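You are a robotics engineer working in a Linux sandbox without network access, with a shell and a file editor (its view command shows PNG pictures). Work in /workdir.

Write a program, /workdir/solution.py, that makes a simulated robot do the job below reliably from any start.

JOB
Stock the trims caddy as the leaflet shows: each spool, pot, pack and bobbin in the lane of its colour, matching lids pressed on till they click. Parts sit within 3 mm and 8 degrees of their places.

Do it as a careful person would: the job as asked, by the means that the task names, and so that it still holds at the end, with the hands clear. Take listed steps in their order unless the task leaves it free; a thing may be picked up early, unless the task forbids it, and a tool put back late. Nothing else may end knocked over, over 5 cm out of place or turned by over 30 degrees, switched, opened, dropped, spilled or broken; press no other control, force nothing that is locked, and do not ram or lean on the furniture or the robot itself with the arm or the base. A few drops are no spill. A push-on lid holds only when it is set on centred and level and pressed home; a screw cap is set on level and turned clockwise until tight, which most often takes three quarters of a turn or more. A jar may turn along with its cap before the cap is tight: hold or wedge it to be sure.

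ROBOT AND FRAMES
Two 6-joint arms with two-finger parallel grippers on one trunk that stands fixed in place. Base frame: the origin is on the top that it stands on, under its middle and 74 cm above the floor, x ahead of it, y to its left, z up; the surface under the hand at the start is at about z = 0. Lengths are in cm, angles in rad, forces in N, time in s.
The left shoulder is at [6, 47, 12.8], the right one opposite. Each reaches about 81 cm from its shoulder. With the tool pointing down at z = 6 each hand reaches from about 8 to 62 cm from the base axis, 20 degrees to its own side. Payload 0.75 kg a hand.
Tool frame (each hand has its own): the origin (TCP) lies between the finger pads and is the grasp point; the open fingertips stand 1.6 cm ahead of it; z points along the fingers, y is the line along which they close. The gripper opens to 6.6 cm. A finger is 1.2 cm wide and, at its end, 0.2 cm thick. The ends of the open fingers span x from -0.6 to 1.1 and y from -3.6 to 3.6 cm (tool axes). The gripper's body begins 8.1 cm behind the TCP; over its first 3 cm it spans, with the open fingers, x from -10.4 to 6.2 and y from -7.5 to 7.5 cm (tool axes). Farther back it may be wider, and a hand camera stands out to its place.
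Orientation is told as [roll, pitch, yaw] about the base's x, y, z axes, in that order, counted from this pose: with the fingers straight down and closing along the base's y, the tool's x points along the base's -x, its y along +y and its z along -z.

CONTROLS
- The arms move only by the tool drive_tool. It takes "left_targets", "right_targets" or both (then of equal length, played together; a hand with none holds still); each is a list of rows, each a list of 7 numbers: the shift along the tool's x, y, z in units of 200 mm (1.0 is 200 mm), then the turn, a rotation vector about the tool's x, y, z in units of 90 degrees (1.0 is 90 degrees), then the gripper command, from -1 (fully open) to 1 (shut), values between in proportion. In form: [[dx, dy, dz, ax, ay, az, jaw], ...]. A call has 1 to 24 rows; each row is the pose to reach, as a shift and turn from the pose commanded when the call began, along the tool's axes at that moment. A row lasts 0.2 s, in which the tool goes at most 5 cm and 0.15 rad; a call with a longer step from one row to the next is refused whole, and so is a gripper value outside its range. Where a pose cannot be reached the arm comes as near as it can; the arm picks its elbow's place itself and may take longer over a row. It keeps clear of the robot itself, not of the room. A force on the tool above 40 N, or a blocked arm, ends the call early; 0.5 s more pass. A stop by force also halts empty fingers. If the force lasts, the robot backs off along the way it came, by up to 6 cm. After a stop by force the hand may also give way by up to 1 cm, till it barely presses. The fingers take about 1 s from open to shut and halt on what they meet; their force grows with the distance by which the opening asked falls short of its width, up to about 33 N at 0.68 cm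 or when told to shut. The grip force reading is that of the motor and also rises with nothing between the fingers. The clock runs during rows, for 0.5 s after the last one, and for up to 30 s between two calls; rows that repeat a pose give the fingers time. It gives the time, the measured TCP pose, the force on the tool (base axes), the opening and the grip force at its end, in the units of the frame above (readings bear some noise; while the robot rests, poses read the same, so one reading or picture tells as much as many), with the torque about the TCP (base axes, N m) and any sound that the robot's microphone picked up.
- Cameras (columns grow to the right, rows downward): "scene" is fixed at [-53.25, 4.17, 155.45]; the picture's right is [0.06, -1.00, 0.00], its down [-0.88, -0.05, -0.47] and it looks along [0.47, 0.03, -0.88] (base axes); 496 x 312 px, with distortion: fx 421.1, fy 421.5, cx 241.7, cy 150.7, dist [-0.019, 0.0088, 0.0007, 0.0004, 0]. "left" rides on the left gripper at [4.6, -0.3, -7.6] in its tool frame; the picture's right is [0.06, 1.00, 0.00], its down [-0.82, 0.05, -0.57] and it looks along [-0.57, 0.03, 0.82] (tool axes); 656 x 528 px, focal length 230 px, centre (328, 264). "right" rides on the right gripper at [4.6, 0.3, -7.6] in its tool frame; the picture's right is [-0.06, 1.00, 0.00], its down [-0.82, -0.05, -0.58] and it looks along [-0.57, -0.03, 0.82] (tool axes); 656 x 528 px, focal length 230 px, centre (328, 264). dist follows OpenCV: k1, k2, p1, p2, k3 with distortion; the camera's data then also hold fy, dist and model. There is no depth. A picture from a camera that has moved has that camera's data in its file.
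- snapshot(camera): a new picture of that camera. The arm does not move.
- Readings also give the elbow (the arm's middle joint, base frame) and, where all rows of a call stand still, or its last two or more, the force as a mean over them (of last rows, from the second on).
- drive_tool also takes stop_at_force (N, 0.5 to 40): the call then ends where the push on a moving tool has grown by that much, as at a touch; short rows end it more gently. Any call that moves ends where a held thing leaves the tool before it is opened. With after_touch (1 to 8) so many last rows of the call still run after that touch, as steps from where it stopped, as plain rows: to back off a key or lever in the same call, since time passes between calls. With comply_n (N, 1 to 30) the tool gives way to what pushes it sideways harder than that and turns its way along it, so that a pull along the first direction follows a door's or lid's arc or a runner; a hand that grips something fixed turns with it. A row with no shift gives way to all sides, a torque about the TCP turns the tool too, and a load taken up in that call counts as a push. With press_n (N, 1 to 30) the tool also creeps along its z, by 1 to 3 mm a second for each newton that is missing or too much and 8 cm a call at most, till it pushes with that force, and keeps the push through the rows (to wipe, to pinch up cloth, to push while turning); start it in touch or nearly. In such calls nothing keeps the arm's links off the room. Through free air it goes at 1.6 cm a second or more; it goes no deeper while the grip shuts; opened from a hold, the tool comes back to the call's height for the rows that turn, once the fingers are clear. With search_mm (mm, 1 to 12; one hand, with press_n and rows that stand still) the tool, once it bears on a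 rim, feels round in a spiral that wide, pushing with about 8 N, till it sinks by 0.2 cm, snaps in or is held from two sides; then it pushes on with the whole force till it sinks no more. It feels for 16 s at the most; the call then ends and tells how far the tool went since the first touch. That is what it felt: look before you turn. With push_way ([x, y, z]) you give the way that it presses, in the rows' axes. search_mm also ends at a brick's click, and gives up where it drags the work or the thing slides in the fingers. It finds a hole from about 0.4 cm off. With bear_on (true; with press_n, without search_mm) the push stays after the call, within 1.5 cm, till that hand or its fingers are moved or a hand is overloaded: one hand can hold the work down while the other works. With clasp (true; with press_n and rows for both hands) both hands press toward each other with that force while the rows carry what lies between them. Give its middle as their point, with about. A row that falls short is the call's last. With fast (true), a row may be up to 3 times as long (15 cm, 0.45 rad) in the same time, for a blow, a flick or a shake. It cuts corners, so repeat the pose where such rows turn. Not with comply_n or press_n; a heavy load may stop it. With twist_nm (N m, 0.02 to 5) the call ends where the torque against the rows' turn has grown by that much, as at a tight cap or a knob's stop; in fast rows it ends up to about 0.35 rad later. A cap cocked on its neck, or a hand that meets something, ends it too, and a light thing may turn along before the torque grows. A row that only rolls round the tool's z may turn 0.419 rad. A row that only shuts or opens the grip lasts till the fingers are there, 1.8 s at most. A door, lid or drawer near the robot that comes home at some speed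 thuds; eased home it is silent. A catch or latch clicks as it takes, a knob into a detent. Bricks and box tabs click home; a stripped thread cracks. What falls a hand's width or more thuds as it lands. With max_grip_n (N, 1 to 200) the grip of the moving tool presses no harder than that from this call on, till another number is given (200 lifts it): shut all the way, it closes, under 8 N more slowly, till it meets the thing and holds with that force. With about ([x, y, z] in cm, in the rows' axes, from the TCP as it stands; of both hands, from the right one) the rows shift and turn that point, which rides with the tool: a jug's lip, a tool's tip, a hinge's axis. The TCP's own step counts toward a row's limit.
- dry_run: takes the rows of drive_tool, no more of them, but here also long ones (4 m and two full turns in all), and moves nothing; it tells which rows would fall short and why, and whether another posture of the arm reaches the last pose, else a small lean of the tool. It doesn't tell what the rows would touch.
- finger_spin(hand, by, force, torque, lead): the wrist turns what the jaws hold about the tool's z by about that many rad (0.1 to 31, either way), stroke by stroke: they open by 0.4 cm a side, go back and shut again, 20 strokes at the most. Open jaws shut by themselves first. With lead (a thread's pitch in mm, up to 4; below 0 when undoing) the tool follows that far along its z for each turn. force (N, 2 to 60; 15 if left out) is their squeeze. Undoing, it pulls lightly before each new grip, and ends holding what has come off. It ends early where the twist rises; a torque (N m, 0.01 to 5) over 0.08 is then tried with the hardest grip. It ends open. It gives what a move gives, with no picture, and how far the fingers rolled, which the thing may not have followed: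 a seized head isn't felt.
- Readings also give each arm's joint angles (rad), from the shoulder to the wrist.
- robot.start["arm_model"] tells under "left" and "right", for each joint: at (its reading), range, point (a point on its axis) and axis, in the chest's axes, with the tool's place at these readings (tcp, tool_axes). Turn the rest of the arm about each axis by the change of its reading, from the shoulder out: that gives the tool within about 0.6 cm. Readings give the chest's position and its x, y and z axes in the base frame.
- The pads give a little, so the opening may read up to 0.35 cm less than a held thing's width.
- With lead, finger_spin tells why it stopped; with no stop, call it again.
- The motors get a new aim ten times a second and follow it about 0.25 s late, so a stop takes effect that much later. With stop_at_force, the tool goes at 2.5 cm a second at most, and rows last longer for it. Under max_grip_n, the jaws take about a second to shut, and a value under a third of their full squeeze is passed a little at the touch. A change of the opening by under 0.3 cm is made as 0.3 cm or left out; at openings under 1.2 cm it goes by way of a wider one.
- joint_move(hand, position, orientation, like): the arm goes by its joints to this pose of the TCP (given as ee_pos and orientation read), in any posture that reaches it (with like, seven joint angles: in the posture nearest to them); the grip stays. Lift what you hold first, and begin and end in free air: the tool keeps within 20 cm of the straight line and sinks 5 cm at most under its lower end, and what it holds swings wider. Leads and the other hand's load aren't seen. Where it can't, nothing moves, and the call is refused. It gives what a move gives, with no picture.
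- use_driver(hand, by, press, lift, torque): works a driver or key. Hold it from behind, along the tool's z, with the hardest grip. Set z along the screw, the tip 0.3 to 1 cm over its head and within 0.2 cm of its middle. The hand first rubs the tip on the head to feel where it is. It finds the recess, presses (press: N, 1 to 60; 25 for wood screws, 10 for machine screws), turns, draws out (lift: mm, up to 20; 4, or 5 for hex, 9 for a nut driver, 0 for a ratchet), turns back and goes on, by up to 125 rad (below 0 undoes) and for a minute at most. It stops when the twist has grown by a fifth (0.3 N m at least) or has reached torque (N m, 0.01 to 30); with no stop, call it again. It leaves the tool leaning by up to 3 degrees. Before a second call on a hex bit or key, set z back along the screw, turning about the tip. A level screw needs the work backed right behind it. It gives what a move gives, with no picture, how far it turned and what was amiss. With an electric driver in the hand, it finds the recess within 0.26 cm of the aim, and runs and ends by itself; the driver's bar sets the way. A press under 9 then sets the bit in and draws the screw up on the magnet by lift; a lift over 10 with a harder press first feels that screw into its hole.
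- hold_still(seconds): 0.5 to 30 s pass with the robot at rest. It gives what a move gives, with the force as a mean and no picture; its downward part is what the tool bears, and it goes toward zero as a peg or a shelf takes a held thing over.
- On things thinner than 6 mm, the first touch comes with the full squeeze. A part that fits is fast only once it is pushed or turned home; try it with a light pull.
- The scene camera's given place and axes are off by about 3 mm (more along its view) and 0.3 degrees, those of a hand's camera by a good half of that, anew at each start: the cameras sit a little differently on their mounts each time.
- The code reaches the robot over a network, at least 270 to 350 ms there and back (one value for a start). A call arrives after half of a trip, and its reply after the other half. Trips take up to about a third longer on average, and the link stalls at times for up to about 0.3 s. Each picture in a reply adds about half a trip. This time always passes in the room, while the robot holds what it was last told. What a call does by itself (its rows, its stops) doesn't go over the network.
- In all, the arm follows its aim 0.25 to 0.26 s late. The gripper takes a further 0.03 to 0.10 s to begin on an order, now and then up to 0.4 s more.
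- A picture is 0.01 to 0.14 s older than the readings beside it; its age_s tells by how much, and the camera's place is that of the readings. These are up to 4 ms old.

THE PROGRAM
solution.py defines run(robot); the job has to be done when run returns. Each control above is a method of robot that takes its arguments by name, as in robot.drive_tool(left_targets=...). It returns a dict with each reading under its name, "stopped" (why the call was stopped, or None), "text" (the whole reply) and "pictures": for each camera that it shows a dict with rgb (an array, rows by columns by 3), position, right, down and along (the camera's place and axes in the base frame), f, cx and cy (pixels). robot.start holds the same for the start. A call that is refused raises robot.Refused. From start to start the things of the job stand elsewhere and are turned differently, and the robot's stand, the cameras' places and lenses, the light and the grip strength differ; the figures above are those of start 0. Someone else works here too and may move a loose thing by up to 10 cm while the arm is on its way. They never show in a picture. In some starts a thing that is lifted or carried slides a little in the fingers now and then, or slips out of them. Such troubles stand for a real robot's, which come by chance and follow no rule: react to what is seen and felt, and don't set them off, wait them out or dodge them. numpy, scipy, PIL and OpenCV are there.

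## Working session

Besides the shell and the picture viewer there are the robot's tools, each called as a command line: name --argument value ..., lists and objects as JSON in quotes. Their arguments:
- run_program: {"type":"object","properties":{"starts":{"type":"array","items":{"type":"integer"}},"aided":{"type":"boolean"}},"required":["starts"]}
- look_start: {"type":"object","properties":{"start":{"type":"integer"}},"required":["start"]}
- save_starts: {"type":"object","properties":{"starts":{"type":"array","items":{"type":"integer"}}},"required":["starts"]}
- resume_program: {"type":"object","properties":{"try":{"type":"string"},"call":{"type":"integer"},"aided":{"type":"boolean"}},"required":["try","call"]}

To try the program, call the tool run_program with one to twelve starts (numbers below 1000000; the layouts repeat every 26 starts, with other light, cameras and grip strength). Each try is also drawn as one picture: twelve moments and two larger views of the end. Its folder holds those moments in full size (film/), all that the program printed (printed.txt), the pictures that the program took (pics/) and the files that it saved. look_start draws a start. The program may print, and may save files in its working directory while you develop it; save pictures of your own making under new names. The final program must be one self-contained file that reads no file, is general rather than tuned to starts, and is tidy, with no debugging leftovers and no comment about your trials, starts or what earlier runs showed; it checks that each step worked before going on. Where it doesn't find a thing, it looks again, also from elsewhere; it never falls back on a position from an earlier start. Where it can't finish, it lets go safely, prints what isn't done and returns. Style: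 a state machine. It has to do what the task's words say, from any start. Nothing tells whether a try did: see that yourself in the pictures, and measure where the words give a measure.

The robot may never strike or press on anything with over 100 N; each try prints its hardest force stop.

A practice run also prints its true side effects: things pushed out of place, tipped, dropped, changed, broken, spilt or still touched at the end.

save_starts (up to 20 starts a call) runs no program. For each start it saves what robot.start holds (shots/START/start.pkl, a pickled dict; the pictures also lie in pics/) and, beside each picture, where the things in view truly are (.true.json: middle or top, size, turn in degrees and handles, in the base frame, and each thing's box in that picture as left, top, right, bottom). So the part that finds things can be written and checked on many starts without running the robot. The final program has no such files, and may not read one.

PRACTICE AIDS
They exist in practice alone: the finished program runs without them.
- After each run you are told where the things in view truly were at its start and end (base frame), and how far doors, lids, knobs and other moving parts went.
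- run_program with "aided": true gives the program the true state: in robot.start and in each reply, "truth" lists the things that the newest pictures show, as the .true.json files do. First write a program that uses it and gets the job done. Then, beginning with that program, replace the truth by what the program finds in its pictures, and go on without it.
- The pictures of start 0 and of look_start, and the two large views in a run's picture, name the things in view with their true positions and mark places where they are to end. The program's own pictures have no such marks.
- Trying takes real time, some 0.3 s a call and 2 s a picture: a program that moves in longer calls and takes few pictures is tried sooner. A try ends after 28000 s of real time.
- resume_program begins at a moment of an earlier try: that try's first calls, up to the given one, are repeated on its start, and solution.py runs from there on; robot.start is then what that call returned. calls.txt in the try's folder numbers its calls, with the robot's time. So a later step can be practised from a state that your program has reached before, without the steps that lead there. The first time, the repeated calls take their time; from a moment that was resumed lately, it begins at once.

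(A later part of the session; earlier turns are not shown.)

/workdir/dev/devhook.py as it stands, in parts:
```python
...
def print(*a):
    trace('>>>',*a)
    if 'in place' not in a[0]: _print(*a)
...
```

```bash
cd /workdir; cat > dev/ends.py <<'EOF'
"""Contact sheet of the last inspection pictures of tries."""
import sys, glob, cv2, numpy as np
rows = []
for run in sys.argv[1:]:
    pics = sorted(glob.glob(f"runs/{run}/pics/*.png"), key=lambda p: int(p.split('/')[-1].split('_')[0]))[-4:]
    ims = [cv2.imread(p)[20:360, 90:570] for p in pics[:3]]
    cv2.putText(ims[0], run, (5, 20), 0, 0.7, (0, 255, 255), 2)
    rows.append(np.hstack(ims))
cv2.imwrite("v/a.png", np.vstack(rows))
EOF
python dev/ends.py 026_start86 026_start92 026_start93 026_start97
cat > dev/measure.py <<'EOF'
import re, sys, numpy as np
SEAT = {"bobbin": (-8.4, 2.3), "pack": (-4.6, 3.9), "pot": (0.8, 3.5), "lid": (0.8, 4.9), "spool": (7.5, 4.7)}
LANE = {"black": -8.2, "pink": 0, "white": 8.2}
for line in open(sys.argv[1]):
    name, text = line.split(":", 1)
    items = re.findall(r"([a-z ]+?) middle \[([^\]]+)\], turned (-?[\d.]+)", text)
    items = [(n.strip(), np.array(eval(p)), float(t)) for n, p, t in items]
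    _, c, yaw = items[0]
    a = np.radians(yaw); R = np.array([[np.cos(a), np.sin(a)], [-np.sin(a), np.cos(a)]])
    worst, turn, seen = (0, ""), 0, set()
    for n, p, t in items[1:]:
        colour, kind = n.split()[0], n.split()[-1]
        if kind not in SEAT: continue
        seen.add((colour, kind))
        e = np.r_[R @ (p - c)[:2] - (LANE[colour], SEAT[kind][0]), p[2] - SEAT[kind][1]]
        worst = max(worst, (round(10 * np.linalg.norm(e), 1), n))
        if kind == "pack": turn = max(turn, abs((t - yaw + 90) % 180 - 90))
    print(name, "worst mm", worst, "pack turn", turn, "unlisted", [f"{c} {k}" for c in LANE for k in SEAT if (c, k) not in seen])
EOF
cat > /tmp/e26.txt <<'EOF'
86: trims caddy middle [32.0, 9.5, 2.9], turned -90.0 degrees; black trims spool middle [39.4, 17.7, 4.7], turned -138.0 degrees; black ring pot middle [32.8, 17.7, 3.5], turned -88.0 degrees; black hook tape pack middle [27.4, 17.8, 3.9], turned 90.0 degrees; black plastic bobbin middle [23.6, 17.7, 2.3], turned 17.0 degrees; pink trims spool middle [39.5, 9.5, 4.7], turned 154.0 degrees; pink ring pot middle [32.9, 9.6, 3.5], turned 78.0 degrees; pink hook tape pack middle [27.5, 9.5, 3.9], turned 90.0 degrees; pink plastic bobbin middle [23.6, 9.6, 2.3], turned -76.0 degrees; white trims spool middle [39.5, 1.3, 4.7], turned 58.0 degrees; white hook tape pack middle [27.4, 1.4, 3.9], turned 90.0 degrees; white plastic bobbin middle [23.6, 1.3, 2.3], turned -74.0 degrees; black pot lid middle [32.8, 17.7, 4.9], turned -100.0 degrees; pink pot lid middle [32.9, 9.6, 4.9], turned -115.0 degrees; white pot lid middle [32.9, 1.4, 4.9], turned -126.0
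87: trims caddy middle [33.2, 0.1, 2.9], turned -91.0 degrees; black trims spool middle [40.8, 8.1, 4.7], turned -43.0 degrees; black ring pot middle [34.1, 8.2, 3.5], turned -152.0 degrees; black hook tape pack middle [28.8, 8.3, 3.9], turned -91.0 degrees; black plastic bobbin middle [24.9, 8.4, 2.3], turned -112.0 degrees; pink trims spool middle [40.7, -0.2, 4.7], turned -177.0 degrees; pink ring pot middle [34.0, 0.0, 3.5], turned -168.0 degrees; pink hook tape pack middle [28.5, 0.1, 3.9], turned 88.0 degrees; pink plastic bobbin middle [24.7, 0.2, 2.3], turned 117.0 degrees; white trims spool middle [40.5, -8.3, 4.7], turned -1.0 degrees; white ring pot middle [33.8, -8.1, 3.5], turned -3.0 degrees; white hook tape pack middle [28.4, -8.1, 3.9], turned -92.0 degrees; white plastic bobbin middle [24.6, -8.0, 2.3], turned 127.0 degrees; black pot lid middle [34.1, 8.2, 4.9], turned 103.0 degrees; pink pot lid middle [34.0, 0.0, 4.9], turned 117.0 degrees; white pot lid middle [33.8, -8.1, 4.9], turned 100.0
88: trims caddy middle [35.0, 8.4, 2.9], turned -85.0 degrees; black trims spool middle [41.8, 17.2, 4.7], turned 130.0 degrees; black ring pot middle [35.2, 16.6, 3.5], turned 92.0 degrees; black hook tape pack middle [29.8, 16.2, 3.9], turned 94.0 degrees; black plastic bobbin middle [26.0, 16.0, 2.3], turned 93.0 degrees; pink trims spool middle [42.5, 9.0, 4.7], turned -42.0 degrees; pink ring pot middle [35.8, 8.5, 3.5], turned 114.0 degrees; pink hook tape pack middle [30.4, 8.1, 3.9], turned -86.0 degrees; pink plastic bobbin middle [26.6, 7.7, 2.3], turned 65.0 degrees; white trims spool middle [43.1, 0.9, 4.7], turned -4.0 degrees; white ring pot middle [36.5, 0.4, 3.5], turned -102.0 degrees; white hook tape pack middle [31.0, -0.1, 3.9], turned -85.0 degrees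; white plastic bobbin middle [27.4, -0.4, 2.3], turned -59.0 degrees; black pot lid middle [35.2, 16.6, 4.9], turned -121.0 degrees; pink pot lid middle [35.8, 8.5, 4.9], turned 110.0 degrees; white pot lid middle [36.5, 0.4, 4.9], turned 97.0
89: trims caddy middle [32.0, -0.7, 2.9], turned -91.0 degrees; black trims spool middle [39.6, 7.4, 4.7], turned 180.0 degrees; black ring pot middle [32.9, 7.5, 3.5], turned 167.0 degrees; black hook tape pack middle [27.5, 7.6, 3.9], turned 89.0 degrees; black plastic bobbin middle [23.7, 7.5, 2.3], turned -144.0 degrees; pink trims spool middle [39.5, -0.8, 4.7], turned -121.0 degrees; pink ring pot middle [32.9, -0.7, 3.5], turned 113.0 degrees; pink hook tape pack middle [27.4, -0.7, 3.9], turned 89.0 degrees; pink plastic bobbin middle [23.6, -0.6, 2.3], turned 11.0 degrees; white trims spool middle [39.5, -9.1, 4.7], turned -43.0 degrees; white ring pot middle [32.8, -8.9, 3.5], turned 125.0 degrees; white hook tape pack middle [27.4, -8.8, 3.9], turned -91.0 degrees; white plastic bobbin middle [23.6, -8.8, 2.3], turned 7.0 degrees; black pot lid middle [32.9, 7.5, 4.9], turned 36.0 degrees; pink pot lid middle [32.9, -0.7, 4.9], turned 129.0 degrees; white pot lid middle [32.8, -8.9, 4.9], turned -97.0
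90: trims caddy middle [30.6, 2.1, 2.9], turned 166.0 degrees; black trims spool middle [36.7, -7.2, 4.7], turned 107.0 degrees; black ring pot middle [38.4, -0.7, 3.5], turned -51.0 degrees; black hook tape pack middle [39.7, 4.5, 3.9], turned 166.0 degrees; black plastic bobbin middle [40.6, 8.3, 2.3], turned -39.0 degrees; pink trims spool middle [28.7, -5.2, 4.7], turned 177.0 degrees; pink ring pot middle [30.4, 1.4, 3.5], turned -4.0 degrees; pink hook tape pack middle [31.7, 6.5, 3.9], turned -14.0 degrees; pink plastic bobbin middle [32.7, 10.3, 2.3], turned 53.0 degrees; white trims spool middle [20.8, -3.1, 4.7], turned 107.0 degrees; white ring pot middle [22.5, 3.4, 3.5], turned -24.0 degrees; white hook tape pack middle [23.8, 8.5, 3.9], turned -15.0 degrees; white plastic bobbin middle [24.8, 12.3, 2.3], turned -176.0 degrees; black pot lid middle [38.4, -0.7, 4.9], turned 112.0 degrees; pink pot lid middle [30.4, 1.4, 4.9], turned -175.0 degrees; white pot lid middle [22.5, 3.4, 4.9], turned -142.0
91: trims caddy middle [24.7, 0.2, 2.9], turned -159.0 degrees; black trims spool middle [35.1, -3.9, 4.7], turned 11.0 degrees; black ring pot middle [32.6, 2.3, 3.5], turned -14.0 degrees; black hook tape pack middle [30.7, 7.5, 3.9], turned 21.0 degrees; black plastic bobbin middle [29.4, 11.0, 2.3], turned -44.0 degrees; pink trims spool middle [27.4, -6.8, 4.7], turned -115.0 degrees; pink ring pot middle [25.1, -0.5, 3.5], turned 127.0 degrees; pink hook tape pack middle [23.0, 4.6, 3.9], turned 21.0 degrees; pink plastic bobbin middle [21.8, 8.1, 2.3], turned -153.0 degrees; white trims spool middle [19.7, -9.7, 4.7], turned 174.0 degrees; white ring pot middle [17.3, -3.4, 3.5], turned 41.0 degrees; white hook tape pack middle [15.4, 1.7, 3.9], turned -159.0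 degrees; white plastic bobbin middle [14.1, 5.1, 2.3], turned 160.0 degrees; black pot lid middle [32.6, 2.3, 4.9], turned 75.0 degrees; pink pot lid middle [25.1, -0.5, 4.9], turned -51.0 degrees; white pot lid middle [17.3, -3.4, 4.9], turned 3.0
92: trims caddy middle [33.6, -0.6, 2.9], turned -92.0 degrees; black trims spool middle [41.4, 7.3, 4.7], turned 75.0 degrees; black ring pot middle [34.7, 7.5, 3.5], turned -176.0 degrees; black hook tape pack middle [29.4, 7.7, 3.9], turned -92.0 degrees; black plastic bobbin middle [25.5, 7.9, 2.3], turned -54.0 degrees; pink trims spool middle [41.2, -0.9, 4.7], turned -119.0 degrees; pink hook tape pack middle [29.1, -0.6, 3.9], turned 88.0 degrees; pink plastic bobbin middle [25.3, -0.3, 2.3], turned -95.0 degrees; white trims spool middle [40.9, -9.1, 4.7], turned 151.0 degrees; white ring pot middle [34.2, -8.8, 3.5], turned 22.0 degrees; white hook tape pack middle [28.8, -8.7, 3.9], turned -92.0 degrees; black pot lid middle [34.7, 7.5, 4.9], turned -132.0 degrees; pink pot lid middle [34.5, -0.6, 4.9], turned 59.0 degrees; white pot lid middle [34.2, -8.8, 4.9], turned 163.0
93: trims caddy middle [31.8, -0.4, 2.9], turned -87.0 degrees; black trims spool middle [38.9, 8.2, 4.7], turned 25.0 degrees; black ring pot middle [32.1, 7.8, 3.5], turned 176.0 degrees; black hook tape pack middle [26.8, 7.6, 3.9], turned 94.0 degrees; black plastic bobbin middle [23.0, 7.4, 2.3], turned -94.0 degrees; pink trims spool middle [39.3, 0.0, 4.7], turned -176.0 degrees; white trims spool middle [39.7, -8.1, 4.7], turned 158.0 degrees; white ring pot middle [33.1, -8.4, 3.5], turned -84.0 degrees; white hook tape pack middle [27.7, -8.8, 3.9], turned -88.0 degrees; black pot lid middle [32.1, 7.8, 4.9], turned -149.0 degrees; pink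 pot lid middle [32.6, -0.2, 4.9], turned -48.0
94: trims caddy middle [24.3, -0.3, 2.9], turned 1.0 degrees; black trims spool middle [16.1, 7.0, 4.7], turned -59.0 degrees; black ring pot middle [16.0, 0.4, 3.5], turned 93.0 degrees; black hook tape pack middle [16.1, -5.0, 3.9], turned -179.0 degrees; black plastic bobbin middle [16.2, -8.8, 2.3], turned 150.0 degrees; pink trims spool middle [24.3, 7.1, 4.7], turned -141.0 degrees; pink ring pot middle [24.4, 0.5, 3.5], turned -98.0 degrees; pink hook tape pack middle [24.4, -4.9, 3.9], turned -179.0 degrees; pink plastic bobbin middle [24.4, -8.7, 2.3], turned 66.0 degrees; white trims spool middle [32.5, 7.3, 4.7], turned 38.0 degrees; white ring pot middle [32.6, 0.6, 3.5], turned 157.0 degrees; white hook tape pack middle [32.6, -4.8, 3.9], turned 1.0 degrees; white plastic bobbin middle [32.6, -8.6, 2.3], turned -141.0 degrees; black pot lid middle [16.0, 0.4, 4.9], turned -103.0 degrees; pink pot lid middle [24.4, 0.5, 4.9], turned -148.0 degrees; white pot lid middle [32.6, 0.6, 4.9], turned 14.0
95: trims caddy middle [29.2, 1.8, 2.9], turned 149.0 degrees; black trims spool middle [32.4, -8.8, 4.7], turned 57.0 degrees; black ring pot middle [35.9, -3.0, 3.5], turned -109.0 degrees; black hook tape pack middle [38.7, 1.5, 3.9], turned 150.0 degrees; black plastic bobbin middle [40.6, 4.8, 2.3], turned 61.0 degrees; pink trims spool middle [25.4, -4.6, 4.7], turned 167.0 degrees; pink ring pot middle [28.8, 1.2, 3.5], turned 116.0 degrees; pink hook tape pack middle [31.6, 5.7, 3.9], turned -31.0 degrees; pink plastic bobbin middle [33.5, 9.0, 2.3], turned 133.0 degrees; white trims spool middle [18.4, -0.5, 4.7], turned 140.0 degrees; white ring pot middle [21.8, 5.3, 3.5], turned -169.0 degrees; white hook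 tape pack middle [24.6, 9.9, 3.9], turned -31.0 degrees; white plastic bobbin middle [26.5, 13.3, 2.3], turned 84.0 degrees; black pot lid middle [35.9, -3.0, 4.9], turned -105.0 degrees; pink pot lid middle [28.8, 1.2, 4.9], turned 107.0 degrees; white pot lid middle [21.8, 5.3, 4.9], turned -79.0
96: trims caddy middle [31.6, 5.3, 2.9], turned -90.0 degrees; black trims spool middle [39.2, 13.4, 4.7], turned -150.0 degrees; black ring pot middle [32.5, 13.6, 3.5], turned 69.0 degrees; black hook tape pack middle [27.1, 13.5, 3.9], turned -90.0 degrees; black plastic bobbin middle [23.3, 13.6, 2.3], turned -49.0 degrees; pink trims spool middle [39.1, 5.4, 4.7], turned 66.0 degrees; pink ring pot middle [32.4, 5.4, 3.5], turned -95.0 degrees; pink hook tape pack middle [27.0, 5.4, 3.9], turned 89.0 degrees; pink plastic bobbin middle [23.2, 5.4, 2.3], turned 139.0 degrees; white trims spool middle [39.1, -2.9, 4.7], turned 101.0 degrees; white ring pot middle [32.4, -2.8, 3.5], turned 135.0 degrees; white hook tape pack middle [27.0, -2.9, 3.9], turned -91.0 degrees; white plastic bobbin middle [23.2, -2.8, 2.3], turned 38.0 degrees; black pot lid middle [32.5, 13.6, 4.9], turned -91.0 degrees; pink pot lid middle [32.4, 5.4, 4.9], turned -91.0 degrees; white pot lid middle [32.4, -2.8, 4.9], turned 41.0
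97: trims caddy middle [24.7, -1.2, 2.9], turned -1.0 degrees; black trims spool middle [16.6, 6.5, 4.7], turned 62.0 degrees; black ring pot middle [16.6, -0.1, 3.5], turned 45.0 degrees; black hook tape pack middle [16.4, -5.7, 3.9], turned -1.0 degrees; pink trims spool middle [25.0, 6.3, 4.7], turned -71.0 degrees; pink ring pot middle [24.7, -0.4, 3.5], turned 133.0 degrees; pink hook tape pack middle [24.6, -5.9, 3.9], turned -1.0 degrees; pink plastic bobbin middle [24.6, -9.6, 2.3], turned 145.0 degrees; white trims spool middle [33.0, 6.1, 4.7], turned -93.0 degrees; white ring pot middle [32.9, -0.5, 3.5], turned -174.0 degrees; white hook tape pack middle [32.9, -6.0, 3.9], turned 178.0 degrees; white plastic bobbin middle [32.8, -9.8, 2.3], turned 156.0 degrees; black pot lid middle [16.6, -0.1, 4.9], turned -78.0 degrees; pink pot lid middle [24.7, -0.4, 4.9], turned -80.0 degrees; white pot lid middle [32.9, -0.5, 4.9], turned 175.0
EOF
python dev/measure.py /tmp/e26.txt
```

```text
86 worst mm (np.float64(1.4), 'white pot lid') pack turn 0 unlisted ['white pot']
87 worst mm (np.float64(1.7), 'pink trims spool') pack turn 1.0 unlisted []
88 worst mm (np.float64(1.8), 'black plastic bobbin') pack turn 1.0 unlisted []
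89 worst mm (np.float64(1.6), 'white trims spool') pack turn 0 unlisted []
90 worst mm (np.float64(1.4), 'white plastic bobbin') pack turn 1.0 unlisted []
91 worst mm (np.float64(1.4), 'white hook tape pack') pack turn 0 unlisted []
92 worst mm (np.float64(1.9), 'pink hook tape pack') pack turn 0 unlisted ['pink pot', 'white bobbin']
93 worst mm (np.float64(1.6), 'white ring pot') pack turn 1.0 unlisted ['pink bobbin', 'pink pack', 'pink pot', 'white bobbin', 'white lid']
94 worst mm (np.float64(1.6), 'pink trims spool') pack turn 0 unlisted []
95 worst mm (np.float64(1.4), 'black ring pot') pack turn 1.0 unlisted []
96 worst mm (np.float64(1.4), 'black trims spool') pack turn 1.0 unlisted []
97 worst mm (np.float64(1.8), 'black ring pot') pack turn 1.0 unlisted ['black bobbin']
```

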